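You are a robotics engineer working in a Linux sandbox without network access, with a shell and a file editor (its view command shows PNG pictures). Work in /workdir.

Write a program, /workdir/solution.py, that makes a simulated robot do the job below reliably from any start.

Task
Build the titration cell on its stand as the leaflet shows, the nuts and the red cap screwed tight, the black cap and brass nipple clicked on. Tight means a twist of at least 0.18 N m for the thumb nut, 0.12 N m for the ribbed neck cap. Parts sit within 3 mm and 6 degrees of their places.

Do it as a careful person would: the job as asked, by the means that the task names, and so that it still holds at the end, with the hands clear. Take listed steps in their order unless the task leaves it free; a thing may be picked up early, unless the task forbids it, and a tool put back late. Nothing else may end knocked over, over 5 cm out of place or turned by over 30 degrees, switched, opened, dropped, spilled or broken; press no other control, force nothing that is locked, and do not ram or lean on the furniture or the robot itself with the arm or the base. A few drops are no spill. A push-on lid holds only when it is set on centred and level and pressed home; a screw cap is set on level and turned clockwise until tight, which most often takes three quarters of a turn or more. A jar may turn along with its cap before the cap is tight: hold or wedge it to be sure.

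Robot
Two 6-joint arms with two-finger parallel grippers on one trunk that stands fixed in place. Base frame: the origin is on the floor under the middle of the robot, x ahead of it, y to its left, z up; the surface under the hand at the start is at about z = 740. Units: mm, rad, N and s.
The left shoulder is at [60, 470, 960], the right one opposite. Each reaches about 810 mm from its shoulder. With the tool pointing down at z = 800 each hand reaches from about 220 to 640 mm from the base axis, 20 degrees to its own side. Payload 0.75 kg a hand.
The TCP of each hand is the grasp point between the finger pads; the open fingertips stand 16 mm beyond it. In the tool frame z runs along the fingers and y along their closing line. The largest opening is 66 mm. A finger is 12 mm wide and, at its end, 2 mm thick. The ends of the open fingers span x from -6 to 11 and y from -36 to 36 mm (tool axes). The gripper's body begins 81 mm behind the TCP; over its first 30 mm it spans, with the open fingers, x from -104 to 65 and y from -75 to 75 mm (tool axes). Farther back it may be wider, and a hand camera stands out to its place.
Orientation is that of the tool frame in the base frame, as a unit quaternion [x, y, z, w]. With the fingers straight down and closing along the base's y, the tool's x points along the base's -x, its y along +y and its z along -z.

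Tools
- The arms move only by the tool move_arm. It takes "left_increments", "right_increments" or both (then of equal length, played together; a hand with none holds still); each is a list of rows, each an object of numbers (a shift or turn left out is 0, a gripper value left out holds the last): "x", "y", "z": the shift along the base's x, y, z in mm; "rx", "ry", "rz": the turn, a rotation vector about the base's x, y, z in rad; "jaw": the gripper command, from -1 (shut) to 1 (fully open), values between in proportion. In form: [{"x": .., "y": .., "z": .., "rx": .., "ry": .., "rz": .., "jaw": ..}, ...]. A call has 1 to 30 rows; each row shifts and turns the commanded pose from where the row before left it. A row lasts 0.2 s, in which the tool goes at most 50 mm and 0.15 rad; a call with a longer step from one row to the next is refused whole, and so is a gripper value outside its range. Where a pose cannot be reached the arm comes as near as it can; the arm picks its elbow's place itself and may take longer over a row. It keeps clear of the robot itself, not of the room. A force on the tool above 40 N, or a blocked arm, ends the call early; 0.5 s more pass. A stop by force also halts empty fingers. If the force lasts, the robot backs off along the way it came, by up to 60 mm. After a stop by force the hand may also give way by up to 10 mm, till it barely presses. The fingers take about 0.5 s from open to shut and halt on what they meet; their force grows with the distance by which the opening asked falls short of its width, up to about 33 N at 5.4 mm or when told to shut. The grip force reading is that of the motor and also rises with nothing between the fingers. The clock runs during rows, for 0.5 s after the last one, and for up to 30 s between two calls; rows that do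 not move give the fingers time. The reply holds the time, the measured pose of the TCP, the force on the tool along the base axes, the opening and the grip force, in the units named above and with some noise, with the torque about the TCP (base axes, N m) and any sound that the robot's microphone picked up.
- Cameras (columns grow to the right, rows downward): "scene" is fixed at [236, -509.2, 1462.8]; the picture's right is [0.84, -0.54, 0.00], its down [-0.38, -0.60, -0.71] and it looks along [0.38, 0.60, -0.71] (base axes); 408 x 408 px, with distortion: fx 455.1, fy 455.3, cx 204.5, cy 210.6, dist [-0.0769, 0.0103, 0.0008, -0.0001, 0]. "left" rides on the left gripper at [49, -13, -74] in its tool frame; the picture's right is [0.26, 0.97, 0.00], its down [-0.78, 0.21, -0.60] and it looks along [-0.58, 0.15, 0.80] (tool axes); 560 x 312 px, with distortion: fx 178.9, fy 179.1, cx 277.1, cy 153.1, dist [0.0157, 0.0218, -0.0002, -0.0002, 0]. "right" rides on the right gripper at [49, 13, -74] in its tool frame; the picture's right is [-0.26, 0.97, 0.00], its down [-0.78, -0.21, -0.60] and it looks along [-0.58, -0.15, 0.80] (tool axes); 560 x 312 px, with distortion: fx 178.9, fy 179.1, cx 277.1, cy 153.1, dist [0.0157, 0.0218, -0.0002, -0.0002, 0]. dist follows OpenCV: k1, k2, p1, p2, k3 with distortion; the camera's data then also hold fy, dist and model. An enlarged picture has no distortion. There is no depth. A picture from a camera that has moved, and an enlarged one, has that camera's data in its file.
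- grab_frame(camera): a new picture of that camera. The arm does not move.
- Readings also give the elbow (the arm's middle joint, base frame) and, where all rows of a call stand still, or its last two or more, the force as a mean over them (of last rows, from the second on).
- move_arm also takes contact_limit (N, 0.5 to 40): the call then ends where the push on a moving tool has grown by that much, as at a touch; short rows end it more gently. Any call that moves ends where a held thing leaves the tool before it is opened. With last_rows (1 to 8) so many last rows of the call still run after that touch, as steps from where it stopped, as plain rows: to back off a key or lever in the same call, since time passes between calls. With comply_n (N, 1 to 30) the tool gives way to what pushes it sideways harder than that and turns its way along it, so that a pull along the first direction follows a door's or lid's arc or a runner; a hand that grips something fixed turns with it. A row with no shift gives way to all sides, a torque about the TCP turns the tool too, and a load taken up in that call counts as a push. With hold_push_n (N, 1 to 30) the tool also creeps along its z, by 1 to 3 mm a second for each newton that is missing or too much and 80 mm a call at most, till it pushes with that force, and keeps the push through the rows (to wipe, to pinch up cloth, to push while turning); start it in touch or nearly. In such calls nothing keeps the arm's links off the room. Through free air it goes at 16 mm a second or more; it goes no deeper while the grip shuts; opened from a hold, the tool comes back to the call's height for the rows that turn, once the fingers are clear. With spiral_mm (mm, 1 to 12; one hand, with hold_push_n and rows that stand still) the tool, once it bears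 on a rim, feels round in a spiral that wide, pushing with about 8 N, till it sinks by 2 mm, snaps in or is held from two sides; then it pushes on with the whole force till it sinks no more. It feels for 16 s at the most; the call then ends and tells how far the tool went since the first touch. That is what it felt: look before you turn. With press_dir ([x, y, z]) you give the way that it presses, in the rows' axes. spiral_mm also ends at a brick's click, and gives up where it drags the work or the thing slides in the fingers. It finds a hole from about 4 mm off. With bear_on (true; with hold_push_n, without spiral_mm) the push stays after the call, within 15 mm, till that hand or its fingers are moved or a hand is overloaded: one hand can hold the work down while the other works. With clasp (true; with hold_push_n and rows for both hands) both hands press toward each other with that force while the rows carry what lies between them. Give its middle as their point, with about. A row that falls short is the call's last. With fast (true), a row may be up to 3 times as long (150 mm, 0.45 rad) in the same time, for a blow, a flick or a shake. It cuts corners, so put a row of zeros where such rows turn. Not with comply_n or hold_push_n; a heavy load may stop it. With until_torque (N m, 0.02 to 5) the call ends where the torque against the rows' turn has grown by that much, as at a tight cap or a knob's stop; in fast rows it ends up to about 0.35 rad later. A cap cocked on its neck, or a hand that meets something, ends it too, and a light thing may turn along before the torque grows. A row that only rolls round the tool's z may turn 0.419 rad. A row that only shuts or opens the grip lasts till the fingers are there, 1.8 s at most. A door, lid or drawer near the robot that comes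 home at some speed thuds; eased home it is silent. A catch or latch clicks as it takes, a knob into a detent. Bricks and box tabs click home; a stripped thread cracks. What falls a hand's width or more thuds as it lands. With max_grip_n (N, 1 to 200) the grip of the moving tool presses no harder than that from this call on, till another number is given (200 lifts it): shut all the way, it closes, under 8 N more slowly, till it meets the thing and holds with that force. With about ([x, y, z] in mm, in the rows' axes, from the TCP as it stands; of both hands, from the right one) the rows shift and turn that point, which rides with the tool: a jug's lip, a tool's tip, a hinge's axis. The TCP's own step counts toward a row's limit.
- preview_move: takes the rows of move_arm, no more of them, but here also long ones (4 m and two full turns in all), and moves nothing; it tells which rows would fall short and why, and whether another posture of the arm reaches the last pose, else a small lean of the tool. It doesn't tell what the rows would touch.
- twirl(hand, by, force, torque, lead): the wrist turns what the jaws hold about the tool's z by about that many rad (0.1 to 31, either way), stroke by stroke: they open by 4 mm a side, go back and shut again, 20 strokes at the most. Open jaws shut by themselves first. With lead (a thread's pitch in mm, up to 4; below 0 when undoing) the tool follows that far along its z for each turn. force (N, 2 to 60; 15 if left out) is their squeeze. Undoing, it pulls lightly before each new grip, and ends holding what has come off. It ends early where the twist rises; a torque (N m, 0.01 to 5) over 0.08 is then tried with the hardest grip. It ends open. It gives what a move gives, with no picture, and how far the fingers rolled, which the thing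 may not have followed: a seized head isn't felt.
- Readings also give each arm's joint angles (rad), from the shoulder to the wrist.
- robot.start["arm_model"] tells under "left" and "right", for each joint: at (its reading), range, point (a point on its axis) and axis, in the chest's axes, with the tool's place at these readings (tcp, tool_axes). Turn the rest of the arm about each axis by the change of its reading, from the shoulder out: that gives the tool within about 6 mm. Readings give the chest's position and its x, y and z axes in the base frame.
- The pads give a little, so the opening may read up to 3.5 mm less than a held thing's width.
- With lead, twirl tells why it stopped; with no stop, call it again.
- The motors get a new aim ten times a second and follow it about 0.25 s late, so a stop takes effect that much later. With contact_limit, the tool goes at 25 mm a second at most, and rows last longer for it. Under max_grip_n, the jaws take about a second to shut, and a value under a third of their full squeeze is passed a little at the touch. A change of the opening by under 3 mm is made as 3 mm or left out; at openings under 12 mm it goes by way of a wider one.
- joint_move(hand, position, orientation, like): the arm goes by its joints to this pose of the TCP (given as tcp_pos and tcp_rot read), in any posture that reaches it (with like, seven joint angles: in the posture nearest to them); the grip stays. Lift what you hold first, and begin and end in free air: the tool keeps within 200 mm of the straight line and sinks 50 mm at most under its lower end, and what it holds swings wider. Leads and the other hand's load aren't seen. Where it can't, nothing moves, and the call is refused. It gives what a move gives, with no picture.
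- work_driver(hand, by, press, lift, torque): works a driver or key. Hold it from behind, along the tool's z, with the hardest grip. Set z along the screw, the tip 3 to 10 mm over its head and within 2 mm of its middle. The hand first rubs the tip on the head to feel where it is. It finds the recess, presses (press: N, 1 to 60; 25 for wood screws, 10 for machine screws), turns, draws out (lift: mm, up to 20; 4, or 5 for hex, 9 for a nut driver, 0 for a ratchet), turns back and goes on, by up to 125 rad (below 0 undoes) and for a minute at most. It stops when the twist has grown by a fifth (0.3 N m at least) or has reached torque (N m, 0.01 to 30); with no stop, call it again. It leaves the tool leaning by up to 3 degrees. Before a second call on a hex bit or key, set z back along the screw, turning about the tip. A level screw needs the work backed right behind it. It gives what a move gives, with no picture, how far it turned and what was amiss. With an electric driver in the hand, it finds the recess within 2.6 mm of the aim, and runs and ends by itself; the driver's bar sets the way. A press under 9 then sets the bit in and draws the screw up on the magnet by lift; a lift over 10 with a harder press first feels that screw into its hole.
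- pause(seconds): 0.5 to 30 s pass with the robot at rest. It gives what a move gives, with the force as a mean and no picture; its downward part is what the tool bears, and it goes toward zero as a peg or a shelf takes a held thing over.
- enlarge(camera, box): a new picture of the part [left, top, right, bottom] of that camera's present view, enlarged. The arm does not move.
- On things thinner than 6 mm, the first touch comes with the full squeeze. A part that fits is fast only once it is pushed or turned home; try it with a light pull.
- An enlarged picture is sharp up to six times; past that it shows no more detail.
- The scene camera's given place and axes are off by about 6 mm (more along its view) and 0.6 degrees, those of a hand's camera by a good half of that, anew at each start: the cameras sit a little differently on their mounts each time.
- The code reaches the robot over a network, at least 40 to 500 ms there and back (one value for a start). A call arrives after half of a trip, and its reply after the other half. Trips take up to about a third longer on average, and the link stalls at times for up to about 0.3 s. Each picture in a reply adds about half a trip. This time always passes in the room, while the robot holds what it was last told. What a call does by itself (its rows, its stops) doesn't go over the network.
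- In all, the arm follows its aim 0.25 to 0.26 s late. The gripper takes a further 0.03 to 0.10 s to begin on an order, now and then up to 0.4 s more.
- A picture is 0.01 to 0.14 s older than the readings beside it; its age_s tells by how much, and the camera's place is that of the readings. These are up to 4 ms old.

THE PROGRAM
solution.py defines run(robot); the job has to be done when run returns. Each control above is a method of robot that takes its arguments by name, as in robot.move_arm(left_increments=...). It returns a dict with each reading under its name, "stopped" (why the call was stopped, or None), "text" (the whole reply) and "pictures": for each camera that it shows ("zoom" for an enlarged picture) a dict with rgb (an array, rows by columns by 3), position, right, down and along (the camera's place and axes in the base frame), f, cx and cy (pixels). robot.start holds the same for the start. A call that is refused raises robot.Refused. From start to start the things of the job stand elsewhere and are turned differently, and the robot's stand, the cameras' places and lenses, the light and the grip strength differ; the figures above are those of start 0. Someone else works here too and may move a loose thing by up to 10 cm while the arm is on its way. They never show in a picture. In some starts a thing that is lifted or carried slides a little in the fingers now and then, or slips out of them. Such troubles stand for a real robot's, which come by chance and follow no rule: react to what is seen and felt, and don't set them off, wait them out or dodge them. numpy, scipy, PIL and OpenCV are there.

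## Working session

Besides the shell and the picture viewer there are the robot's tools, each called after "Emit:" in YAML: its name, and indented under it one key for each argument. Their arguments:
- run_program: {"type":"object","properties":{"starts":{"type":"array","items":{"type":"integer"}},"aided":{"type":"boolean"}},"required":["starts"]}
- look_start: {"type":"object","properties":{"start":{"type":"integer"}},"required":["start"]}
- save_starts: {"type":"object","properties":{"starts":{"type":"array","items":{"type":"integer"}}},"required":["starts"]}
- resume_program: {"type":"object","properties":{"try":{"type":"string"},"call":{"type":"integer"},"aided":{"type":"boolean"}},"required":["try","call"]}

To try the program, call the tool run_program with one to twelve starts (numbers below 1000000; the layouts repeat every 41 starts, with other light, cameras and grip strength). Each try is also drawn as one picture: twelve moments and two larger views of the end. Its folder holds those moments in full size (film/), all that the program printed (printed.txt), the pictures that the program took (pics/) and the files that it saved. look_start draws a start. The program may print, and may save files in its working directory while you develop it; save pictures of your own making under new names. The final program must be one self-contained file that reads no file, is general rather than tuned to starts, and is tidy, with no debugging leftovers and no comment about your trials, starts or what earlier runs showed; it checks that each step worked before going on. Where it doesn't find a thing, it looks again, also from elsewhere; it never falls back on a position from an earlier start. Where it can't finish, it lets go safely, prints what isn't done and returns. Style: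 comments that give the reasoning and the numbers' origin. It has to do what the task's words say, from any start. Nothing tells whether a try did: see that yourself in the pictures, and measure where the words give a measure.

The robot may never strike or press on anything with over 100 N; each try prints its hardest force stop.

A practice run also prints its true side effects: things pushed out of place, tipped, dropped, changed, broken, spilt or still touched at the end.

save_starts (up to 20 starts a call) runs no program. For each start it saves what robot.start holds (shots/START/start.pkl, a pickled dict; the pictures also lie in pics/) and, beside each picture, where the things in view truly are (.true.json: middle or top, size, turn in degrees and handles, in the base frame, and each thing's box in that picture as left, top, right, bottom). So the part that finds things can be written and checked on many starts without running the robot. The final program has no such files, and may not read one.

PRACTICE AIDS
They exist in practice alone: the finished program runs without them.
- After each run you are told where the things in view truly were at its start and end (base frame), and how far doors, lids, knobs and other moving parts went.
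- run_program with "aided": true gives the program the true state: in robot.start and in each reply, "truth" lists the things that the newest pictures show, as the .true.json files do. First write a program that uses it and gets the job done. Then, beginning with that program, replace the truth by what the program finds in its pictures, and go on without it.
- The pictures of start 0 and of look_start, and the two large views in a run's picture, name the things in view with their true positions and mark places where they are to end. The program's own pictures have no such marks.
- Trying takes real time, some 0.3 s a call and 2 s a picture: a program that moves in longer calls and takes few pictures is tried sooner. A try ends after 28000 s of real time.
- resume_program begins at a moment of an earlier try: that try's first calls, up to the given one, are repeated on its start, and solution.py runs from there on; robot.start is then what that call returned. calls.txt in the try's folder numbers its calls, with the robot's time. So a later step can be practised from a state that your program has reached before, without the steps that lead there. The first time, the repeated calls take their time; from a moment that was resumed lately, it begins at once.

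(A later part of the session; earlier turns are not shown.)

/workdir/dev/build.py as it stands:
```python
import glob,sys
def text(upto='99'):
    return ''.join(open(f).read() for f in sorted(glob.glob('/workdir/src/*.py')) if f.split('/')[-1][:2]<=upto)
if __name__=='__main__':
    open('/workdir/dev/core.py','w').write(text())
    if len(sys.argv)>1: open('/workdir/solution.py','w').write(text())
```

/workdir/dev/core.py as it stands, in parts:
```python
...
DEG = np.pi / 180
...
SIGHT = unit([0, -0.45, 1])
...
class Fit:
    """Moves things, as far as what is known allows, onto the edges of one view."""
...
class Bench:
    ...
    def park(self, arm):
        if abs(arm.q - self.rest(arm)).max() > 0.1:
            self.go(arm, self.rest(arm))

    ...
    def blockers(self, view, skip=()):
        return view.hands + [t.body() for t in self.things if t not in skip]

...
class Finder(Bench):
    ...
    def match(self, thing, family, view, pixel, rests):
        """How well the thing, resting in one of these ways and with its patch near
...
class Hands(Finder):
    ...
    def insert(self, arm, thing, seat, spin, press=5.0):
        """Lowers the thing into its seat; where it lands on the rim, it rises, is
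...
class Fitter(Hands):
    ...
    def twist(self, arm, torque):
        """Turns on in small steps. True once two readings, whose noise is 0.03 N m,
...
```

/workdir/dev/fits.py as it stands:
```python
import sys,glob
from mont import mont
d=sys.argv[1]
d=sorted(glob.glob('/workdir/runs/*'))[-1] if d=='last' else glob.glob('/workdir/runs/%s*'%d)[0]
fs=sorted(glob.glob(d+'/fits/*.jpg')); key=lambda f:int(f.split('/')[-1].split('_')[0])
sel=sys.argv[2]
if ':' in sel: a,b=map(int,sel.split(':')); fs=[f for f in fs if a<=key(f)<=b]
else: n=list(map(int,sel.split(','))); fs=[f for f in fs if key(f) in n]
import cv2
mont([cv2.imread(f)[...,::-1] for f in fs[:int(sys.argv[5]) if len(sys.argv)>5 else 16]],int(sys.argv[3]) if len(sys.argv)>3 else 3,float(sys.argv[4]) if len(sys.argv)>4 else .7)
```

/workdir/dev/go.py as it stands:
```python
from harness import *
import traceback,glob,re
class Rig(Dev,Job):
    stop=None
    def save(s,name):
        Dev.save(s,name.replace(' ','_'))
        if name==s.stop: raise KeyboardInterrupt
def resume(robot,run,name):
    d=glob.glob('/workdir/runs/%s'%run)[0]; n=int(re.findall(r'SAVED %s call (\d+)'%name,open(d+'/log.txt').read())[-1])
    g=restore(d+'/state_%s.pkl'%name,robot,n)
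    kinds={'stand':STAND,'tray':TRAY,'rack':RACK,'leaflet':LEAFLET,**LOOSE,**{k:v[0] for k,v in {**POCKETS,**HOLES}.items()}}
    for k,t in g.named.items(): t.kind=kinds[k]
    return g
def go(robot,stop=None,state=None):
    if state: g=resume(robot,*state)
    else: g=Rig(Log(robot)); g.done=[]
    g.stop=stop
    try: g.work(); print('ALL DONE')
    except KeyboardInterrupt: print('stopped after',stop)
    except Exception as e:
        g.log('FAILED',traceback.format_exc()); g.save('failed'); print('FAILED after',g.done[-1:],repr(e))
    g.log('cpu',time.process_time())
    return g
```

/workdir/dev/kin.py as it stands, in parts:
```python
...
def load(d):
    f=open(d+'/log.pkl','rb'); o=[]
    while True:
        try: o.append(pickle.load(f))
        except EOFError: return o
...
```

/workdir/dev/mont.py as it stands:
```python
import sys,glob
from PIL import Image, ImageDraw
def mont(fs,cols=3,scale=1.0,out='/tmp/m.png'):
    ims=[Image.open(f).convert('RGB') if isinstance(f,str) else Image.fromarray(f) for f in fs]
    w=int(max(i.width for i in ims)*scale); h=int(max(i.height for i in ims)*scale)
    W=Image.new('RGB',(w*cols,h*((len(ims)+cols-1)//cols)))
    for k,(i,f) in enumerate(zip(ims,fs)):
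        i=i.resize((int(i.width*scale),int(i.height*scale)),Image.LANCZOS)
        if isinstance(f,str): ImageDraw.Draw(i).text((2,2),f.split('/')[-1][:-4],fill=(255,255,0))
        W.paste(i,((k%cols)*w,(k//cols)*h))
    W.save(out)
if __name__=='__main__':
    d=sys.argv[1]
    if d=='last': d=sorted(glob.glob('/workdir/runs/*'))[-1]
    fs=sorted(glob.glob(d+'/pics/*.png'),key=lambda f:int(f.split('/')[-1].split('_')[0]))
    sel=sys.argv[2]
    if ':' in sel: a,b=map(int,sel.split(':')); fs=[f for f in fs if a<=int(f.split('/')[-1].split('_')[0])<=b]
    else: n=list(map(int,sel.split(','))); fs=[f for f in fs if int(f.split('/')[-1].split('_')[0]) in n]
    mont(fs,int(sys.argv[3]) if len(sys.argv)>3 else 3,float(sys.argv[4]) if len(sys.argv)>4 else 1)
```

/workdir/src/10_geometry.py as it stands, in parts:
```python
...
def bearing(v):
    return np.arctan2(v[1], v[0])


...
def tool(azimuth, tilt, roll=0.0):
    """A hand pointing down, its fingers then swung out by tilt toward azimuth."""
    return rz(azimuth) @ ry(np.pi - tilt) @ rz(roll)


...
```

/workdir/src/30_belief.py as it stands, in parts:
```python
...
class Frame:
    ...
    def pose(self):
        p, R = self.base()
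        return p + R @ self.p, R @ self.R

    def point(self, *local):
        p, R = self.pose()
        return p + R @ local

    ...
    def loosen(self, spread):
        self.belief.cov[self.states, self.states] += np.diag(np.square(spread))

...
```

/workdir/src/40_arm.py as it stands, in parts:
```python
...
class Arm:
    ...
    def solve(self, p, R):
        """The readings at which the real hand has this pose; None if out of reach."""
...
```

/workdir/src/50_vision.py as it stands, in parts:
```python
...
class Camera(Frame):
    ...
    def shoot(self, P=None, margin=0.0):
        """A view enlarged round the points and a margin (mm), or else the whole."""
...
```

```bash
cd /workdir; grep -v TEXT runs/037_start4/log.txt | sed -n 241,400p | cut -c1-130; python3 dev/fits.py 037_start1 272:273 2 1.0 4
```

```text
225 plan gasket 6.67 left 0.00
228.108 left gasket 0.74 [191] d [0.4 0.3 0. ] [-0. -0.  0.] 0.06s
230.109 left gasket 0.75 [176] d [ 0.2 -0.   0.1] [-0.  0.  0.] 0.06s
231    sink 12.0 [-0.2 -0.  -0.4] [ 0.2 -0.3  1.7]
232    sink 7.0 [ 0.9 -0.7  1.2] [ 2.  -0.6  1.7]
233    sink 3.0 [ 0.1 -0.2 -1. ] [-4.3  2.6  0.9]
235 grasped gasket 6.50 7.20 [ 0.4 -0.5 -0.2] [ 1.9 -0.8  4.3]
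236 lifted 6.50 [-0.2  0.2 -1.9]
241.110 right cup 0.52 0.51 [205 173] d [ 1.4 -0.8 -0.5] [-0.2 -0.  -0.2] 0.16s
241.111 right gasket 0.73 [261] d [ 2.1 -0.7  0.8] [-0.6  0.4  0. ] 0.08s
242.112 left cup 0.50 0.59 [135 276] d [-0.1  0.4  0.2] [0.  0.1 0. ] 0.16s
242.113 left gasket 0.75 [163] d [-0.1  0.2 -0.2] [-0.  -0.1  0. ] 0.06s
242 SAVED gasket_over call 242
243    sink 10.0 [0.8 0.1 1.5] [ 5.5 -5.5 -1. ]
244    sink 6.5 [-1.2 -0.1 -0.6] [ 1.1 -1.   1.2]
245    sink 3.5 [-0.7 -0.3 -0.6] [-4.6  4.3 -0.4]
246    lower 6.4 6.8 [-0.7  0.2  0.3] [ 1.  -1.3  0.5]
247    lower 4.4 5.3 [1.2 0.1 0.9] [-3.4  4.3  2.6]
248    lower 2.4 5.0 [2.2 0.  2.7] [1.  0.4 9.6]
250.114 right cup 0.50 0.49 [216 179] d [0.5 0.1 0. ] [-0.  0.  0.] 0.18s
250.115 right gasket 0.72 [256] d [ 0.5  0.2 -0.1] [-0.1  0.1  0. ] 0.20s
251.116 left cup 0.51 0.61 [135 278] d [-0.3 -0.   0. ] [0.  0.  0.1] 0.19s
251.117 left gasket 0.75 [162] d [-0.1  0.1 -0. ] [-0. -0. -0.] 0.06s
252    sink 10.0 [ 0.4  0.2 -0.6] [-0.3  1.6  1. ]
253    sink 6.5 [ 0.6  0.1 -0. ] [0.7 0.3 1.6]
254    sink 3.5 [ 0.7 -0.3  0.2] [ 1.5 -0.1  2.2]
255    lower 7.1 7.1 [-0.  0. -0.] [ 1.7 -0.6  0.6]
256    lower 5.1 5.4 [-0.5  0.3  0.3] [ 1.3 -1.3  4.3]
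257    lower 3.1 5.3 [ 0.3 -0.5  2.3] [-4.1  5.4  2.4]
258    lower 1.1 5.0 [ 1.3 -0.7  4.1] [ 3.4 -2.5 10.3]
260.118 right cup 0.51 0.53 [215 172] d [0.5 0.3 0.1] [-0.1  0.   0.1] 0.19s
260.119 right gasket 0.73 [259] d [ 0.6 -0.2  0.3] [-0.1  0.1  0. ] 0.09s
261.120 left cup 0.52 0.57 [122 274] d [-0.3 -0.1 -0.3] [ 0.   0.1 -0. ] 0.16s
261.121 left gasket 0.75 [161] d [-0.2  0.2 -0. ] [-0. -0. -0.] 0.07s
262    sink 10.0 [-0.7 -0.9  0.5] [ 0.6 -0.7  2.3]
263    sink 6.5 [-1.2 -0.7 -0.9] [ 0.5 -0.8  1.4]
264    sink 3.5 [ 0.2  0.7 -0.1] [ 0.3 -1.   1.7]
265    lower 7.1 6.4 [ 0.2  0.9 -0.5] [-0.2  0.4  1.3]
266    lower 4.4 5.3 [ 0.7 -0.2  1. ] [ 2.1 -1.3  4.3]
267    lower 2.4 5.1 [ 1.4 -0.3  2.8] [ 0.8 -0.5  7.8]
269.122 right cup 0.52 0.49 [216 167] d [ 0.  -0.1 -0. ] [-0. -0. -0.] 0.18s
269.123 right gasket 0.74 [260] d [ 0.4 -0.   0.1] [-0.1  0.3  0. ] 0.08s
270.124 left cup 0.55 0.58 [131 270] d [-0.2 -0.2  0. ] [-0.  0.  0.] 0.15s
270.125 left gasket 0.74 [161] d [-0.2  0.2  0.1] [-0. -0. -0.] 0.05s
271    sink 10.0 [1.4 0.1 0.5] [ 1.5 -0.7  1.4]
272    sink 6.5 [ 0.1 -0.1 -1.1] [-0.7  0.6  0.5]
273    sink 3.5 [-0.5  0.2 -1. ] [-1.4  1.1  0.7]
274    lower 6.2 5.1 [ 0.6  0.9 -1.1] [ 2.2 -1.2  5.5]
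276.126 right cup 0.50 0.53 [236 173] d [-0.2  0.1 -0.1] [-0.  0. -0.] 0.18s
276.127 right gasket 0.72 [258] d [-0.1  0.2 -0.4] [-0. -0. -0.] 0.08s
277.128 left cup 0.50 0.59 [128 270] d [ 0.2  0.  -0.1] [0. 0. 0.] 0.15s
277.129 left gasket 0.74 [162] d [-0.1 -0.1  0.2] [-0.1  0.1  0. ] 0.06s
278    sink 10.0 [ 0.7 -0.   1.7] [ 5.1 -4.8 -1.1]
279    sink 6.5 [-0.6  0.9  1.1] [ 1.3 -0.9  2.5]
280    sink 3.5 [-0.4 -0.7  0.2] [-4.1  4.6  0.2]
281    lower 7.1 6.7 [-0.4  0.3 -0.5] [ 2.2 -0.5  1.7]
282    lower 4.7 5.4 [-0.6  0.4  0.6] [ 1.1 -0.9  1.3]
283    lower 2.7 4.0 [ 0.6 -0.6  1.2] [-3.8  3.3  1.5]
284    lower 0.7 1.8 [0.3 0.1 1.2] [-0.2  0.   3.8]
285    lower -1.3 0.3 [ 0.7 -0.7  1.7] [-4.8  5.1 -0.7]
286    lower -3.3 -0.0 [ 1.2 -0.2  3.3] [-0.7  0.1  9.8]
289.130 right gasket 0.74 0.59 0.51 [372 206 240] d [-0.4 -0.7  0.2] [ 0.1 -0.1 -0. ] 0.45s
290.131 left gasket 0.75 0.61 0.61 [175  92 303] d [-0.2 -0.4  0.2] [-0.  0.  0.] 0.22s
290 SEATED gasket [-0.6 -0.6  0.3] 0.12
290 SAVED gasket call 290
290 plan head 8.29 left 0.00
294.132 left head 0.71 [461] d [ 0.7 -0.2  0.3] [ 0.  -0.   0.1] 0.13s
296.133 left head 0.71 [438] d [-0.3  0.2  0. ] [-0.  0.  0.] 0.15s
297    sink 12.0 [0.7 1.1 0. ] [-4.5  0.4  0.9]
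298    sink 7.0 [0.7 0.8 1.2] [1.5 0.2 1.2]
299    sink 3.0 [-1.6 -0.7 -0.1] [ 0.1 -0.7  1.1]
301 grasped head 15.10 15.50 [ 1.  -0.1 -1.5] [-4.8  0.9  0.5]
302 lifted 15.10 [ 0.4  0.4 -4.6]
306.134 right stand 0.25 [63] d [0.5 0.1 0.4] [ 0.1 -0.  -0.1] 0.11s
306.135 right head 0.60 [280] d [10.2 -6.6  0.4] [-0.8 -0.7 -1.2] 0.11s
307.136 left stand 0.47 [82] d [-0.2 -0.1 -0. ] [ 0.  0. -0.] 0.10s
307.137 left head 0.18 [209] d [-0.3  0.7 -0.2] [0.  0.1 0.3] 0.11s
307 SAVED head_over call 307
308    sink 10.0 [ 1.3  1.2 -1.4] [ 4.9 -5.6 -0.8]
309    sink 6.5 [-0.9 -0.  -0.3] [-0.3  1.6 -0.9]
310    sink 3.5 [-0.8 -0.7  1.3] [-0.1 -0.5  1. ]
311    lower 28.9 27.8 [-0.1 -0.3 -1.1] [ 1.5 -1.7  3.8]
312    lower 25.8 27.2 [ 0.  -0.5  1.3] [ 0.7 -2.9  7.9]
314.138 right stand 0.35 [61] d [-0.8  0.3 -0.4] [-0.   0.1 -0.1] 0.09s
314.139 right head 0.40 [285] d [-1.4  0.5 -2.3] [-0.5 -1.5  0.2] 0.10s
315.140 left stand 0.56 [74] d [ 0.4  0.1 -0.1] [ 0.  -0.   0.1] 0.11s
315.141 left head 0.20 [212] d [ 0.8 -0.1  0.8] [ 0.6  0.8 -0.5] 0.11s
316    sink 10.0 [ 0.3 -0.9 -0.1] [ 5.1 -6.2 -0.5]
317    sink 6.5 [-0.2  0.5  0. ] [ 2.1 -1.4  0.4]
318    sink 3.5 [ 0.2 -0.4  0.4] [-4.3  5.2 -1.3]
319    lower 28.9 30.3 [ 0.5 -0.4  1.5] [ 1.1 -1.  -0.2]
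320    lower 26.9 28.7 [-0.4 -1.   1.8] [ 0.6 -0.6  0.7]
321    lower 24.9 27.2 [ 0.3 -0.4  2.3] [ 4.6 -5.6 -1.3]
322    lower 22.9 26.9 [0.5 0.3 4. ] [ 0.7 -0.5  9.6]
324.142 right stand 0.32 [61] d [ 0.6 -0.4  0.1] [ 0.  -0.  -0.1] 0.11s
324.143 right head 0.40 [285] d [-0.8  0.1 -2.5] [-0.7 -2.  -0.2] 0.11s
325.144 left stand 0.61 [73] d [ 0.1  0.1 -0. ] [ 0.  -0.   0.1] 0.10s
325.145 left head 0.22 [221] d [-2.2  1.2 -1.2] [-1.6 -1.6  0.8] 0.10s
326    sink 10.0 [-0.2  0.7  0.9] [-2.6  5.7 -2.4]
327    sink 6.5 [-0.5 -0.3  0.4] [0.3 0.1 0.8]
328    sink 3.5 [-0.   0.3 -1.5] [ 4.6 -6.2 -0.8]
329    lower 27.4 26.9 [ 0.   0.8 -0.6] [ 1.4 -2.1  5.5]
331.146 right stand 0.30 [64] d [-0.4 -0.5 -0.5] [-0.1  0.1  0.2] 0.10s
331.147 right head 0.37 [285] d [-0.7  0.  -2.1] [-0.5 -2.   0.2] 0.11s
332.148 left stand 0.60 [72] d [-0.2 -0.1 -0. ] [-0. -0.  0.] 0.10s
332.149 left head 0.22 [222] d [-1.8  1.2 -2.2] [-1.6 -1.1  0.8] 0.12s
333    sink 10.0 [ 0.6 -1.   2.5] [ 3.5 -4.3 -1.6]
334    sink 6.5 [1.1 0.3 0.5] [-0.1 -1.2  0.1]
335    sink 3.5 [-0.3  0.1 -0. ] [ 0.2 -1.   0.9]
336    lower 28.9 28.1 [-0.8 -0.2 -0.8] [-0.2  0.1 -0.2]
337    lower 26.1 26.7 [-0.3 -0.1  0.5] [ 0.3 -0.8  8.4]
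339.150 right stand 0.27 [62] d [ 0.4 -0.5 -0. ] [-0.  -0.   0.1] 0.10s
339.151 right head 0.39 [285] d [-1.4  0.7 -2. ] [-1.1 -2.1 -0.4] 0.13s
340.152 left stand 0.61 [72] d [ 0. -0. -0.] [ 0. -0. -0.] 0.13s
340.153 left head 0.28 [230] d [-3.9  2.1 -5.9] [-1.9 -2.2  0.5] 0.13s
341    sink 10.0 [-0.1 -0.4 -0.9] [ 4.3 -3.9 -1. ]
342    sink 6.5 [-0.5 -1.4  0.1] [ 0.2 -0.8  0.5]
343    sink 3.5 [-0.4 -0.4  0.2] [ 0.7 -1.2  0.6]
344    lower 28.9 28.1 [-0.4  0.9 -0.8] [ 0.7 -1.2  0.2]
345    lower 26.1 26.7 [-0.1  0.7  0.7] [ 1.5 -0.7  4.3]
346    lower 24.1 26.7 [-0.1  0.6  2.6] [-2.1  3.3  3.3]
347    lower 22.1 26.6 [0.  0.5 4.4] [-0.6  0.7 10.1]
349.154 right stand 0.33 [69] d [-0.1 -0.8 -0.5] [-0.1  0.1  0.2] 0.09s
349.155 right head 0.38 [276] d [ 0.1  1.4 -0.4] [-4.5  2.  -0.6] 0.12s
350.156 left stand 0.59 [75] d [-0.1  0.1 -0. ] [ 0.  -0.   0.1] 0.10s
350.157 left head 0.27 [232] d [-4.2  2.2 -5.3] [-2.3 -2.7  0.6] 0.11s
351    sink 10.0 [-0.3  0.1  0.4] [ 0.1 -0.8  0.7]
352    sink 6.5 [-0.8  0.3 -1.7] [-1.6  1.3 -1.1]
353    sink 3.5 [ 0.4  0.3 -1.1] [ 4.1 -4.5 -2.5]
354    lower 27.8 29.8 [0.3 0.3 2.1] [ 1.8 -3.1 -2.1]
355    lower 25.8 27.5 [ 0.6 -0.9  1.8] [ 1.2 -0.6  1.2]
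356    lower 23.8 26.7 [ 0.9 -1.1  2.9] [ 1.2 -0.9  8.7]
358.158 right stand 0.31 [64] d [ 0.3 -0.8 -0.4] [-0.1  0.   0.1] 0.10s
358.159 right head 0.40 [276] d [-0.1  1.4 -0.2] [-4.5  2.3 -0.4] 0.12s
359.160 left stand 0.60 [73] d [-0. -0. -0.] [ 0. -0.  0.] 0.10s
359.161 left head 0.72 [255] d [-9.2  6.4  0.5] [ 0.1 -1.5  2.4] 0.11s
360    sink 10.0 [ 0.6 -0.   1. ] [-4.6  6.1 -2.8]
361    sink 6.5 [ 0.5 -0.7  0.9] [ 0.4 -1.7 -0.1]
362    sink 3.5 [-0.  -0.1  0.4] [ 0.5 -0.9  1.3]
363    lower 28.9 29.3 [ 0.2 -0.2  0.4] [ 1.2 -1.1  0.1]
364    lower 26.9 26.9 [-0.1  0.3  0. ] [ 0.8 -1.9  0.2]
365    lower 24.9 24.9 [-0.4 -0.3  0.1] [ 1.4 -1.5  0.7]
366    lower 22.9 23.1 [-0.8 -0.3  0.3] [ 1.2 -1.6  0.7]
367    lower 20.9 21.8 [-0.9 -0.2  1. ] [-0.4  0.4  0.9]
368    lower 18.9 19.8 [-0.5 -0.1  0.9] [ 1.9 -1.4  0.4]
369    lower 4.0 6.0 [ 0.1 -0.6  2. ] [ 0.4 -1.7  0.2]
370    lower 2.0 3.3 [-0.  -0.4  1.3] [0.4 0.2 0.7]
371    lower 0.0 0.5 [-0.2 -0.3  0.6] [ 2.4 -3.8  1.3]
372    lower -2.0 0.1 [-0.1 -0.5  2.1] [-0.8  0.6  2.4]
373    lower -4.0 0.1 [ 0.1 -0.5  4.1] [-0.1 -1.9  8.1]
376.162 right head 0.64 0.33 [737  73] d [-5.3  4.8  1.5] [0.4 0.1 0.9] 0.46s
377.163 left head 0.23 0.71 [431 106] d [1.4 1.7 0.1] [ 0.1 -0.1  0. ] 0.22s
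377 SEATED head [-3.8 -3.6  1.4] 0.34
377 AGAIN head
377 plan head 8.46 left 0.00
380.164 left head 0.70 [386] d [ 4.  -3.4 -1.2] [-0.1  0.  -0.5] 0.13s
382.165 left head 0.70 [377] d [ 0.3 -0.2 -0.5] [-0.  0. -0.] 0.13s
383    sink 12.0 [-0.2 -0.6  1.9] [ 0.4 -1.   2.5]
384    sink 7.0 [ 0.2 -1.   0.7] [ 1.  -1.6  1.9]
385    sink 3.0 [ 0.2  0.6 -3.7] [ 2.1 -1.8  1.9]
```

View /tmp/m.png

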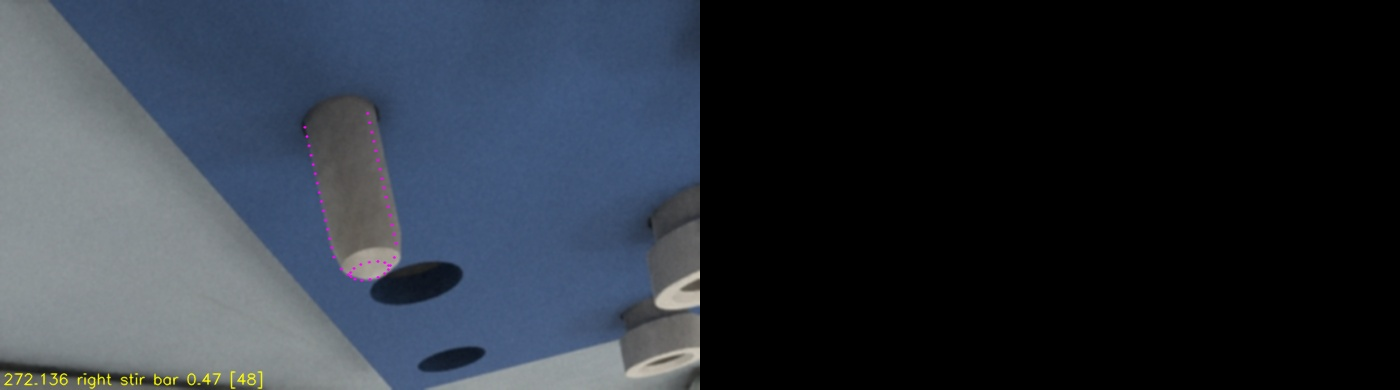

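```bash
cd /workdir; sed -i "s#glob.glob('/workdir/runs/%s\*'%d)\[0\]#sorted(glob.glob('/workdir/runs/%s*'%d))[0]#" dev/fits.py; python3 dev/fits.py 037_start4 306:307 2 1.0 4; cp /tmp/m.png /tmp/m1.png; python3 dev/fits.py 037_start1 272:273 2 1.0 4
```

```text
(no output)
```

View /tmp/m1.png

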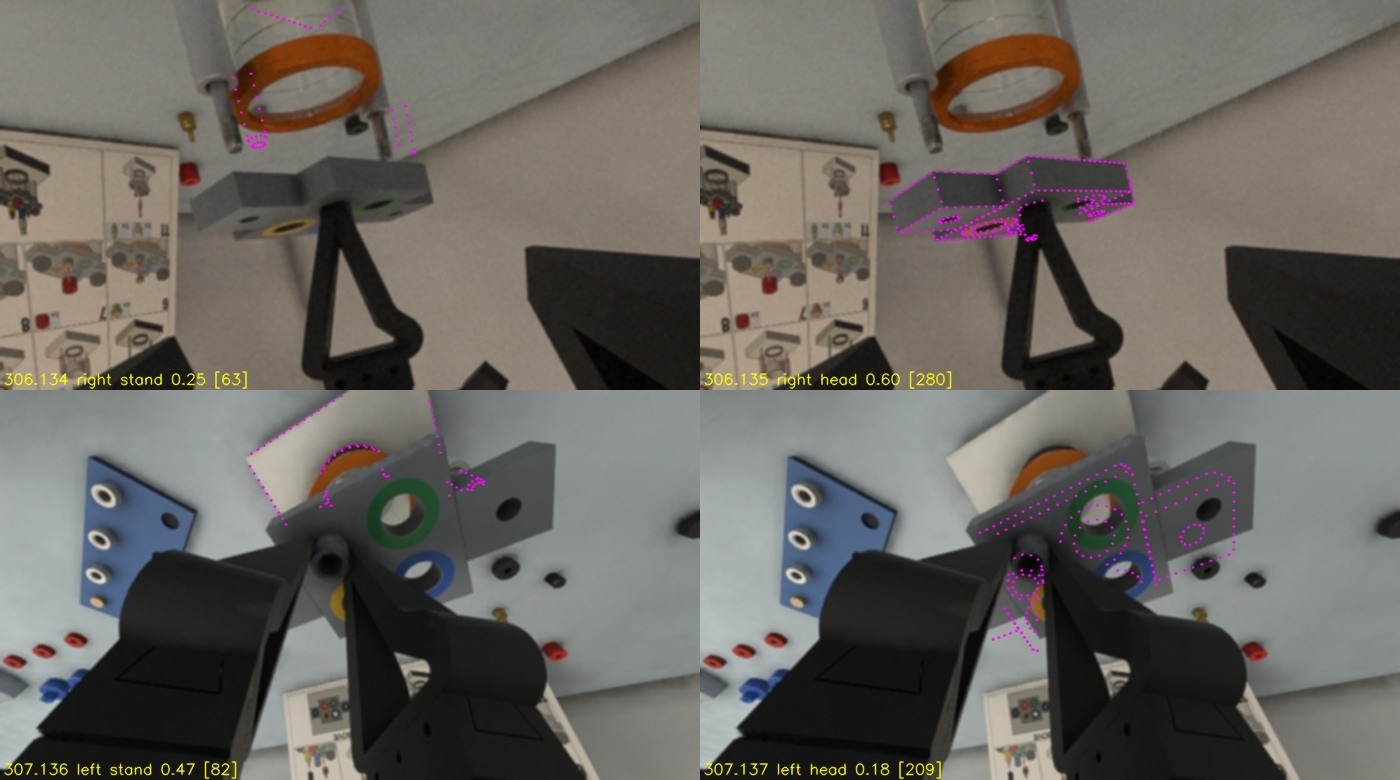

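View /tmp/m.png

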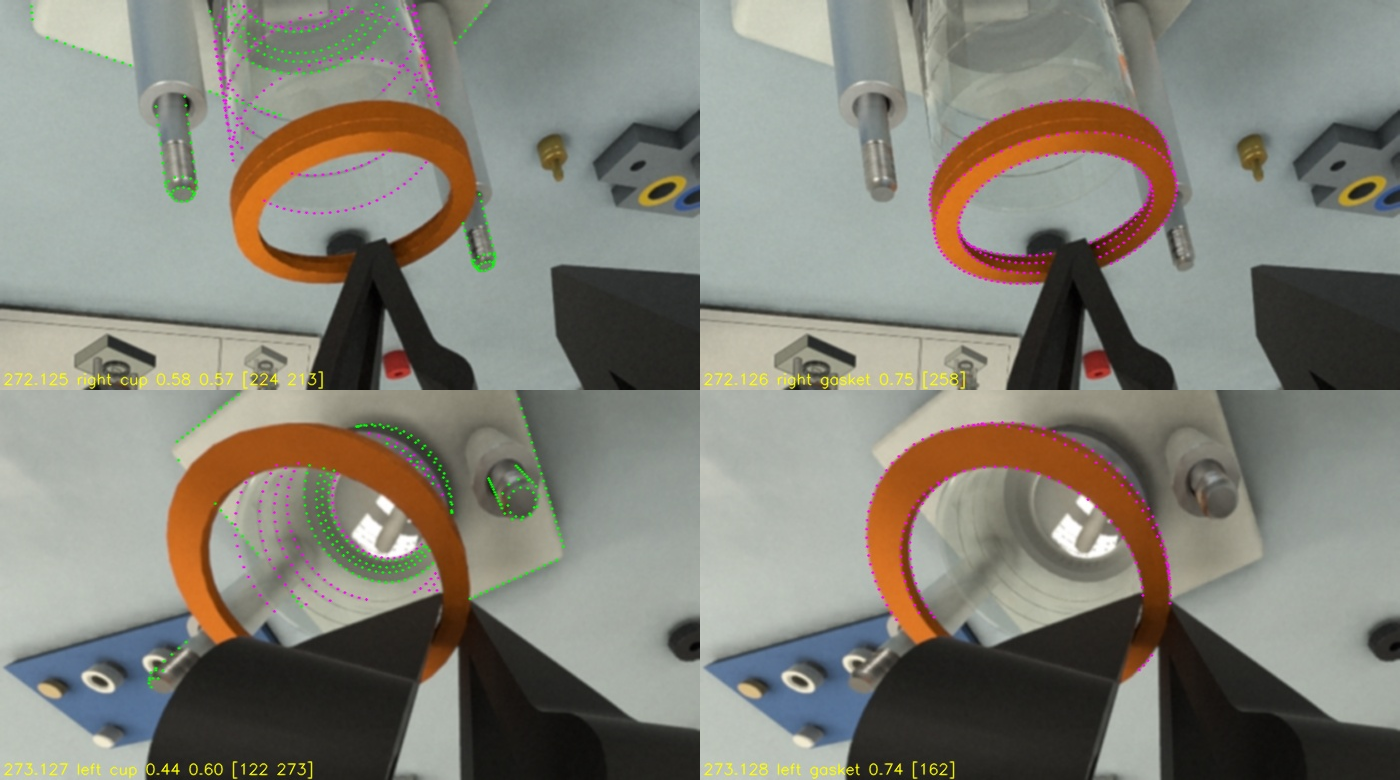

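```bash
cd /workdir; cat dev/kin.py | head -70; grep TEXT runs/037_start4/log.txt | awk '$1>=296 && $1<=310' | cut -c1-250; sed -n 300,310p runs/037_start4/calls.txt | cut -c1-250
```

```text
import numpy as np, pickle
from scipy.spatial.transform import Rotation as Rot
def rx(a): c,s=np.cos(a),np.sin(a); return np.array([[1,0,0],[0,c,-s],[0,s,c]])
def ry(a): c,s=np.cos(a),np.sin(a); return np.array([[c,0,s],[0,1,0],[-s,0,c]])
def rz(a): c,s=np.cos(a),np.sin(a); return np.array([[c,-s,0],[s,c,0],[0,0,1]])
UP=305.85; FORE=300.0; HAND=199.8; BEND=0.19597
EZ=np.array([0,0,1.])
def wrap(a): return (a+np.pi)%(2*np.pi)-np.pi
class Kin:
    def __init__(s,side,start):
        s.side=side; s.s=1 if side=='right' else -1
        m=start['arm_model'][side]
        s.S=np.array(m['point'][1])+start['chest position']
        s.q0=np.delete(m['at'],2); s.lim=np.delete(m['range'],2,0)
    def fk(s,q,full=False):
        A=rz(s.s*q[0]); E=s.S+A@ry(q[1]+BEND)@EZ*UP
        B=A@ry(q[1]+q[2]); W=E+B@EZ*FORE
        C=B@rz(s.s*q[3]); R=C@ry(q[4])@rz(s.s*q[5]); p=W+R[:,2]*HAND
        if not full: return p,R
        ax=np.array([s.s*EZ,A[:,1],A[:,1],s.s*B[:,2],C[:,1],s.s*R[:,2]])
        pt=np.array([s.S,s.S,E,W,W,W])
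        J=np.vstack([np.cross(ax,p-pt).T,ax.T])
        return p,R,J,E,W
    def ik(s,p,R,near=None):
        W=p-R[:,2]*HAND-s.S; r=np.hypot(W[0],W[1]); d=np.linalg.norm(W)
        c=(d*d-UP*UP-FORE*FORE)/(2*UP*FORE)
        if c>0.9995: return None
        e=np.arccos(c); az=np.arctan2(W[1],W[0])
        a=np.arctan2(r,W[2])-np.arctan2(FORE*np.sin(e),UP+FORE*np.cos(e))
        M=(rz(az)@ry(a+e)).T@R
        q5=np.arccos(np.clip(M[2,2],-1,1)); q4=np.arctan2(M[1,2],M[0,2]); q6=np.arctan2(M[2,1],-M[2,0])
        q=np.array([s.s*az,a-BEND,e+BEND,s.s*q4,q5,s.s*q6])
        if abs(q[3])>np.pi/2: q[3]=wrap(q[3]+np.pi); q[4]=-q[4]; q[5]=wrap(q[5]+np.pi)
        return q
def tool(az,tilt,roll=0.):
    """fingers pointing down, swung out by tilt toward azimuth az"""
    return rz(az)@ry(np.pi-tilt)@rz(roll)
class Log:
    def __init__(s,robot):
        s.r=robot; s.start=robot.start; s.Refused=robot.Refused; s.n=0; s.f=open('log.pkl','wb'); s.note={}
        s.dump('start',{},robot.start)
    def dump(s,name,k,r):
        d={a:b for a,b in r.items() if a not in('pictures',)}
        d['pictures']={c:{a:b for a,b in p.items() if a!='rgb'} for c,p in r.get('pictures',{}).items()}
        pickle.dump((s.n,name,k,d,dict(s.note)),s.f); s.f.flush()
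    def __getattr__(s,name):
        def f(**k):
            s.n+=1
            r=getattr(s.r,name)(**k); s.dump(name,k,r); return r
        return f
def load(d):
    f=open(d+'/log.pkl','rb'); o=[]
    while True:
        try: o.append(pickle.load(f))
        except EOFError: return o
class Arm(Kin):
    def __init__(s,robot,side):
        super().__init__(side,robot.start); s.r=robot; s.qc=s.q0.copy(); s.last=robot.start
    def rows(s,qs):
        out=[]; p0,R0=s.fk(s.qc)
        for q in qs:
            p,R=s.fk(q); d=p-p0; w=Rot.from_matrix(R@R0.T).as_rotvec()
            out.append(dict(zip(('x','y','z','rx','ry','rz'),map(float,np.r_[d,w])))); p0,R0=p,R
        s.qc=np.array(qs[-1]); return out
    def play(s,qs,jaw=None,**k):
        for i in range(0,len(qs),30):
            rows=s.rows(qs[i:i+30])
            if jaw is not None: rows[0]['jaw']=jaw
            s.r.note[s.side+'_qc']=s.qc.copy()
            s.last=s.r.move_arm(**{s.side+'_increments':rows},**k)
300 445.7 s move_arm
301 446.9 s move_arm
302 448.5 s move_arm
303 452.8 s move_arm
304 455.0 s move_arm
305 459.5 s move_arm
306 459.6 s enlarge
307 459.9 s enlarge
308 461.4 s move_arm
309 462.2 s move_arm
310 463.0 s move_arm
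```

```bash
cd /workdir; cat > /tmp/q.py <<'E'
import sys; sys.path.insert(0,'/workdir/dev')
from kin import *
import re
np.set_printoptions(precision=2,suppress=True,linewidth=200)
d=sys.argv[1]; side=sys.argv[2]
L=load(d); fits={}
for l in open(d+'/log.txt'):
    m=re.match(r'(\d+)\.\d+ (\w+) ',l)
    if m and m[2]==side: fits.setdefault(int(m[1]),l.strip())
q=None;qp=None
for n,name,k,r,_ in L:
    if side+'_joint angles' in r:
        qq=np.delete(r[side+'_joint angles'],2)
        if q is not None and abs(qq-q).max()>0.01: qp=q
        q=qq; F=r[side+'_ft_force']; el=r[side+'_elbow']
    if n in fits and int(sys.argv[3])<=n<=int(sys.argv[4]): print(n,q,np.sign(q-qp).astype(int) if qp is not None else '',F,fits[n][8:90])
E
python3 /tmp/q.py runs/037_start4 right 0 460
```

```text
23 [ 0.96  0.59  0.98 -0.01  1.16  0.01] [ 1  1 -1 -1 -1  1] [-4.3, -6.7, -2.6] ght stand 0.69 [503] d [ 1.4 -8.2 -5.8] [-1.2  2.5 -0.1] 0.19s
25 [ 1.18  0.43  1.47 -0.59  0.78  1.5 ] [ 1 -1  1 -1 -1  1] [2.8, 5.8, -0.5] ght stand 0.71 [469] d [0.1 1.9 1. ] [ 0.1 -0.1  0.1] 0.10s
28 [ 0.73  0.49  1.3   0.45  0.93 -1.4 ] [-1  1 -1  1  1 -1] [-4.2, -3.9, -0.4] ght stand 0.70 [422] d [-0.4  0.5 -0.5] [0.1 0.4 0.2] 0.12s
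30 [0.86 0.63 0.93 0.2  1.21 0.79] [ 1  1 -1 -1  1  1] [-0.5, 0.5, 0.6] ght stand 0.68 [524] d [0.3 0.3 0.2] [-0.1 -0.   0.1] 0.09s
32 [ 1.01  0.71  0.77 -0.13  1.33 -0.81] [ 1  1 -1 -1  1 -1] [-4.9, -7.8, -2.3] ght stand 0.70 [469] d [ 0.2  0.3 -0.1] [-0.  -0.1 -0. ] 0.09s
34 [0.94 0.29 1.76 0.01 0.39 0.03] [-1 -1  1  1 -1  1] [3.5, 4.9, -0.2] ght stand 0.69 [486] d [ 0.3 -0.9 -0.5] [-0.1  0.1 -0.1] 0.10s
36 [0.94 0.64 0.9  0.01 1.24 0.02] [-1  1 -1  1  1 -1] [-5.2, -7.8, -2.0] ght stand 0.68 [513] d [0.  0.7 0.1] [ 0.1 -0.   0.1] 0.09s
70 [0.39 0.51 1.13 0.02 1.25 0.02] [-1  1 -1  1 -1 -1] [-5.5, -2.7, -0.9] ght tray 0.75 0.72 0.74 0.69 [50 21 25 22] d [ 1.1 -6.3 -0. ] [-0.2  0.2 -1.3] 0.4
72 [0.43 0.38 1.3  0.02 1.2  0.02] [ 1 -1  1 -1 -1  1] [6.8, 2.1, 1.3] ght rack 0.67 0.64 0.58 0.52 [258  67  90  82] d [-0.8 -1.3 -0.5] [-0.2  0.7  1. ]
106 [ 0.72  0.76  1.12  1.22  1.   -1.61] [ 1  1 -1  1 -1 -1] [-5.1, -4.3, -0.1] ight stand 0.66 [43] d [-0.2  0.3  0.3] [0. 0. 0.] 0.08s
126 [ 0.72  0.77  1.11  1.22  1.   -1.61] [ 1  1 -1  1 -1 -1] [-1.9, -0.7, 0.7] ight first spacer 0.59 0.67 [104  29] d [ 0.2 -1.1  1.1] [0.6 0.1 0. ] 0.13s
131 [ 0.8   0.31  1.92 -0.25  0.5   0.48] [ 1 -1  1 -1 -1  1] [3.5, 3.2, -0.5] ight second spacer 0.55 [137] d [-0.3  0.3  0.3] [-0.1  0.1  0. ] 0.06s
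133 [ 0.8   0.38  1.94 -0.31  0.41  0.55] [ 1  1  1 -1 -1  1] [0.0, 1.1, 1.8] ight second spacer 0.61 [129] d [-0.1 -0.7  0. ] [-0.2  0.3 -0.2] 0.07s
144 [0.96 0.67 0.92 0.02 1.11 0.01] [ 0 -1  1  1 -1 -1] [4.7, 5.9, 0.4] ight stand 0.67 [296] d [-0.2  0.   0. ] [-0.   0.  -0.1] 0.20s
166 [0.96 0.74 1.1  0.   0.88 0.02] [ 0 -1 -1 -1  1  1] [0.3, 0.5, -3.6] ight second spacer 0.63 0.66 [134 366] d [-0.1  0.3  0.6] [-0.7 -0.2  0.1] 0.15s
182 [ 0.55  0.52  1.54  1.08  1.01 -1.74] [ 1  1 -1  1 -1 -1] [-4.3, -2.5, 1.9] ight stand 0.68 [359] d [-1.3  0.2  0.4] [0.1 0.1 0.2] 0.13s
195 [ 0.56  0.53  1.54  1.08  1.01 -1.74] [ 1  1 -1  1 -1 -1] [-1.5, -1.2, 1.5] right cup 0.56 0.61 [284 341] d [ 0.2 -0.6 -1. ] [-0.2 -0.  -0. ] 0.24s
201 [ 0.64  0.48  2.29  0.01 -0.57  0.02] [ 0  1 -1 -1 -1  1] [-1.7, -1.2, 2.1] right stir bar 0.45 [48] d [0.  0.8 0.3] [-0.5 -0.2  0.2] 0.05s
203 [ 0.64  0.55  2.28  0.02 -0.64  0.01] [ 1  1 -1  1 -1 -1] [-2.5, -1.9, 2.9] right stir bar 0.44 [55] d [-0.9 -0.4  0.6] [-0.   0.1 -0.5] 0.06s
215 [0.89 0.98 0.66 0.46 1.15 2.26] [ 1 -1  1  1 -1 -1] [-1.3, -0.7, 0.6] right cup 0.41 0.59 [164 163] d [-0.2  0.  -0.2] [0. 0. 0.] 0.15s
241 [1.02 0.25 1.86 0.02 0.19 0.01] [ 1  1 -1 -1 -1  1] [-2.2, -2.9, 0.1] right cup 0.52 0.51 [205 173] d [ 1.4 -0.8 -0.5] [-0.2 -0.  -0.2] 0.16s
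250 [1.02 0.25 1.86 0.02 0.19 0.01] [ 1  1 -1 -1 -1  1] [-1.8, -2.4, 0.5] right cup 0.50 0.49 [216 179] d [0.5 0.1 0. ] [-0.  0.  0.] 0.18s
260 [1.02 0.25 1.86 0.02 0.19 0.01] [ 1  1 -1 -1 -1  1] [-1.2, -1.4, 0.6] right cup 0.51 0.53 [215 172] d [0.5 0.3 0.1] [-0.1  0.   0.1] 0.19s
269 [1.02 0.25 1.86 0.02 0.18 0.01] [ 1  1 -1 -1 -1  1] [-1.1, -0.5, 0.8] right cup 0.52 0.49 [216 167] d [ 0.  -0.1 -0. ] [-0. -0. -0.] 0.18s
276 [1.02 0.25 1.85 0.02 0.18 0.01] [ 1  1 -1 -1 -1  1] [-1.3, 0.2, 1.1] right cup 0.50 0.53 [236 173] d [-0.2  0.1 -0.1] [-0.  0. -0.] 0.18s
289 [1.02 0.26 1.85 0.02 0.18 0.01] [ 1  1 -1 -1 -1  1] [-1.0, -0.2, 0.5] right gasket 0.74 0.59 0.51 [372 206 240] d [-0.4 -0.7  0.2] [ 0.1 -0.1 -0. ] 0.45
306 [ 1.03  0.02  2.24  0.06 -0.17 -0.02] [ 1  1  1  1 -1 -1] [1.0, 0.2, 2.6] right stand 0.25 [63] d [0.5 0.1 0.4] [ 0.1 -0.  -0.1] 0.11s
314 [ 1.03  0.02  2.24  0.07 -0.17 -0.04] [ 1  1  1  1 -1 -1] [0.7, -0.7, 1.7] right stand 0.35 [61] d [-0.8  0.3 -0.4] [-0.   0.1 -0.1] 0.09s
324 [ 1.03  0.02  2.24  0.07 -0.17 -0.04] [ 1  1  1  1 -1 -1] [-0.2, -0.5, 1.3] right stand 0.32 [61] d [ 0.6 -0.4  0.1] [ 0.  -0.  -0.1] 0.11s
331 [ 1.03  0.02  2.24  0.07 -0.17 -0.04] [ 1  1  1  1 -1 -1] [-0.5, -0.2, 0.8] right stand 0.30 [64] d [-0.4 -0.5 -0.5] [-0.1  0.1  0.2] 0.10s
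339 [ 1.03  0.02  2.24  0.07 -0.17 -0.04] [ 1  1  1  1 -1 -1] [0.0, -0.6, 1.3] right stand 0.27 [62] d [ 0.4 -0.5 -0. ] [-0.  -0.   0.1] 0.10s
349 [ 1.03  0.03  2.24  0.07 -0.17 -0.04] [ 1  1  1  1 -1 -1] [-0.4, -0.9, 0.4] right stand 0.33 [69] d [-0.1 -0.8 -0.5] [-0.1  0.1  0.2] 0.09s
358 [ 1.03  0.03  2.24  0.07 -0.17 -0.04] [ 1  1  1  1 -1 -1] [0.0, -0.9, 1.3] right stand 0.31 [64] d [ 0.3 -0.8 -0.4] [-0.1  0.   0.1] 0.10s
376 [ 1.03  0.03  2.24  0.07 -0.17 -0.04] [ 1  1  1  1 -1 -1] [-0.3, 0.4, 1.0] right head 0.64 0.33 [737  73] d [-5.3  4.8  1.5] [0.4 0.1 0.9] 0.46s
392 [ 1.02  0.01  2.24  0.04 -0.16 -0.01] [ 1  1  1  1 -1  1] [0.2, 0.2, 2.5] right stand 0.29 [61] d [-0.   0.4  0.2] [ 0. -0. -0.] 0.09s
400 [ 1.02  0.01  2.24  0.05 -0.17 -0.02] [ 1  1  1  1 -1 -1] [-0.4, -1.4, 2.0] right stand 0.25 [60] d [-0.5  0.4  0. ] [0.  0.  0.1] 0.09s
408 [ 1.02  0.01  2.24  0.05 -0.17 -0.02] [ 1  1  1  1 -1 -1] [0.2, -0.1, 1.9] right stand 0.27 [65] d [-0.8  0.6 -0.1] [0.  0.  0.1] 0.12s
417 [ 1.02  0.02  2.25  0.05 -0.17 -0.02] [ 1  1  1  1 -1 -1] [0.6, -0.3, 0.0] right stand 0.28 [62] d [-0.3  0.4  0.1] [ 0. -0.  0.] 0.10s
426 [ 1.02  0.02  2.25  0.05 -0.17 -0.02] [ 1  1  1  1 -1 -1] [-0.2, -0.7, 0.6] right stand 0.24 [61] d [-0.4  0.2 -0. ] [0.  0.  0.1] 0.11s
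437 [ 1.02  0.02  2.25  0.05 -0.17 -0.02] [ 1  1  1  1 -1 -1] [0.7, -1.5, 0.4] right head 0.22 0.28 [730  86] d [-2.9  2.  -0.8] [-3.  -3.7 -0.5] 0.46s
```

```bash
cd /workdir; cat > solution.py <<'E'
import sys; sys.path.insert(0,'/workdir/dev')
from go import *
import copy
def run(robot):
    g=resume(robot,'037_start4','gasket')
    arm=g.right; g.park(g.left); st=g.named['stand']; cam=arm.camera
    np.set_printoptions(precision=2,suppress=True,linewidth=200)
    target=st.point(0,0,90)
    for tilt,sw,dist in [(.5,0,260),(.7,0,260),(.8,0,260),(.9,0,260),(1.0,0,260),(1.1,0,260),(1.2,0,260),(1.1,0,260),(1.0,0,260),(.9,0,260),(1.1,.2,260),(1.1,-.2,260),(1.1,.5,260),(1.1,-.5,260),(1.1,0,260),(.7,0,260)]:
        R=tool(bearing(target-arm.shoulder)+sw,tilt)
        q=arm.solve(target-R@(cam.p+cam.R@SIGHT*dist),R)
        if q is None: print('none',tilt,sw); continue
        g.go(arm,q)
        view=cam.shoot(target[None],100)
        cov=g.belief.cov.copy(); st.loosen([8,8,8,.03,.03,.03])
        f=Fit(view,[st,g.named['gasket']],g.blockers(view,[st,g.named['gasket']])).run()
        g.belief.cov=cov
        Rt=arm.pose()[1]
        print(tilt,sw,arm.q,'%.2f'%f.support[0],f.twist[:3]@Rt,f.twist[3:6]@Rt/DEG)
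    print(arm.errors[:6]/DEG,arm.errors[6:12],arm.errors[12:18]); print(np.sqrt(np.diag(g.belief.cov)[arm.states][:6])/DEG)
E
python3 dev/build.py
```

```text
(no output)
```

Emit:
resume_program:
  try: "runs/037_start4"
  call: 290

```text
start 4: the program crashed; ended at 460 s after 24 calls; force stops 0; side effects: none; picture: runs/038_start4/film.png
truly, at the start (base frame, mm): cell stand middle [462.0, 99.0, 813.0], turned -81.0 degrees; cell cup middle [654.0, 102.0, 777.0], turned -84.0 degrees; cell gasket middle [465.0, 248.0, 745.0], turned -93.0 degrees; cell head middle [472.0, 398.0, 754.0], turned -74.0 degrees; spacer middle [366.0, -95.0, 784.0], turned -54.0 degrees; spacer middle [398.0, -140.0, 784.0], turned -54.0 degrees; small stir bar middle [430.0, -185.0, 756.0], turned -54.0 degrees; joint sleeve middle [321.0, -127.0, 754.0], turned -54.0 degrees; joint sleeve middle [353.0, -172.0, 754.0], turned -54.0 degrees; joint sleeve middle [385.0, -217.0, 754.0], turned -54.0 degrees; septum plug middle [418.0, -261.0, 751.0], turned -54.0 degrees; generator electrode middle [602.0, -193.0, 806.0], turned -92.0 degrees; indicator electrode middle [598.0, -293.0, 810.0], turned -92.0 degrees; gas inlet middle [603.0, -143.0, 807.0], turned -92.0 degrees; bead tube middle [600.0, -243.0, 848.0], turned -92.0 degrees; vent stopper middle [462.0, -229.0, 754.0], turned -54.0 degrees
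truly, at the end (base frame, mm): cell stand middle [399.0, 105.0, 813.0], turned -84.0 degrees; cell cup middle [400.0, 104.0, 817.0], turned -87.0 degrees; cell gasket middle [399.0, 103.0, 854.0], turned -108.0 degrees; cell head middle [472.0, 398.0, 754.0], turned -74.0 degrees; spacer middle [395.0, 159.0, 820.0], turned -23.0 degrees; spacer middle [405.0, 50.0, 820.0], turned -30.0 degrees; small stir bar middle [399.0, 106.0, 788.0], turned 179.0 degrees; joint sleeve middle [321.0, -128.0, 754.0], turned -54.0 degrees; joint sleeve middle [353.0, -172.0, 754.0], turned -54.0 degrees; joint sleeve middle [385.0, -217.0, 754.0], turned -54.0 degrees; septum plug middle [417.0, -261.0, 751.0], turned -54.0 degrees; generator electrode middle [602.0, -193.0, 806.0], turned -92.0 degrees; indicator electrode middle [598.0, -293.0, 810.0], turned -92.0 degrees; gas inlet middle [603.0, -143.0, 807.0], turned -92.0 degrees; bead tube middle [600.0, -243.0, 848.0], turned -92.0 degrees; vent stopper middle [462.0, -229.0, 754.0], turned -54.0 degrees
0.5 0 [1.02 0.45 1.27 0.   0.97 0.03] 0.62 [0.31 0.63 0.4 ] [-0.04  0.07 -0.12]
0.7 0 [1.02 0.29 1.67 0.02 0.53 0.01] 0.60 [ 0.12  0.24 -0.21] [0.12 0.04 0.16]
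0.8 0 [1.02 0.24 1.83 0.02 0.31 0.01] 0.60 [ 0.39 -0.   -0.11] [0.17 0.06 0.1 ]
0.9 0 [ 1.02  0.22  1.98 -0.09  0.08  0.13] 0.61 [-0.43 -2.41 -0.2 ] [ 0.65 -0.08 -0.1 ]
1.0 0 [ 1.02  0.24  2.1   0.03 -0.15  0.  ] 0.50 [ -0.89 -19.57  -0.72] [ 2.94 -0.15 -0.1 ]
1.1 0 [ 1.02  0.28  2.19  0.04 -0.38 -0.01] 0.57 [ 0.09 -3.01  0.02] [0.54 0.06 0.23]
1.2 0 [ 1.02  0.35  2.26  0.03 -0.62  0.  ] 0.61 [-0.29  2.54  0.35] [-0.37 -0.02  0.02]
1.1 0 [ 1.02  0.28  2.19  0.02 -0.39  0.  ] 0.57 [-0.92  3.07  0.06] [-0.37 -0.06  0.08]
1.0 0 [ 1.02  0.23  2.1   0.05 -0.15 -0.02] 0.51 [-1.22  4.99 -0.04] [-0.46 -0.13  0.15]
0.9 0 [ 1.02  0.22  1.98 -0.07  0.08  0.1 ] 0.58 [-1.08 -6.82 -0.04] [ 1.28 -0.18 -0.1 ]
1.1 0.2 [ 0.82  0.31  2.14 -0.78 -0.47  0.55] 0.59 [-0.07  2.01  0.23] [-0.25  0.09 -0.03]
Traceback (most recent call last):
  File "solution.py", line 13, in run
    g.go(arm,q)
    ~~~~^^^^^^^
  File "/workdir/dev/core.py", line 1141, in go
    raise Trouble("the %s arm has no free way" % arm.side)
core.Trouble: the right arm has no free way
```

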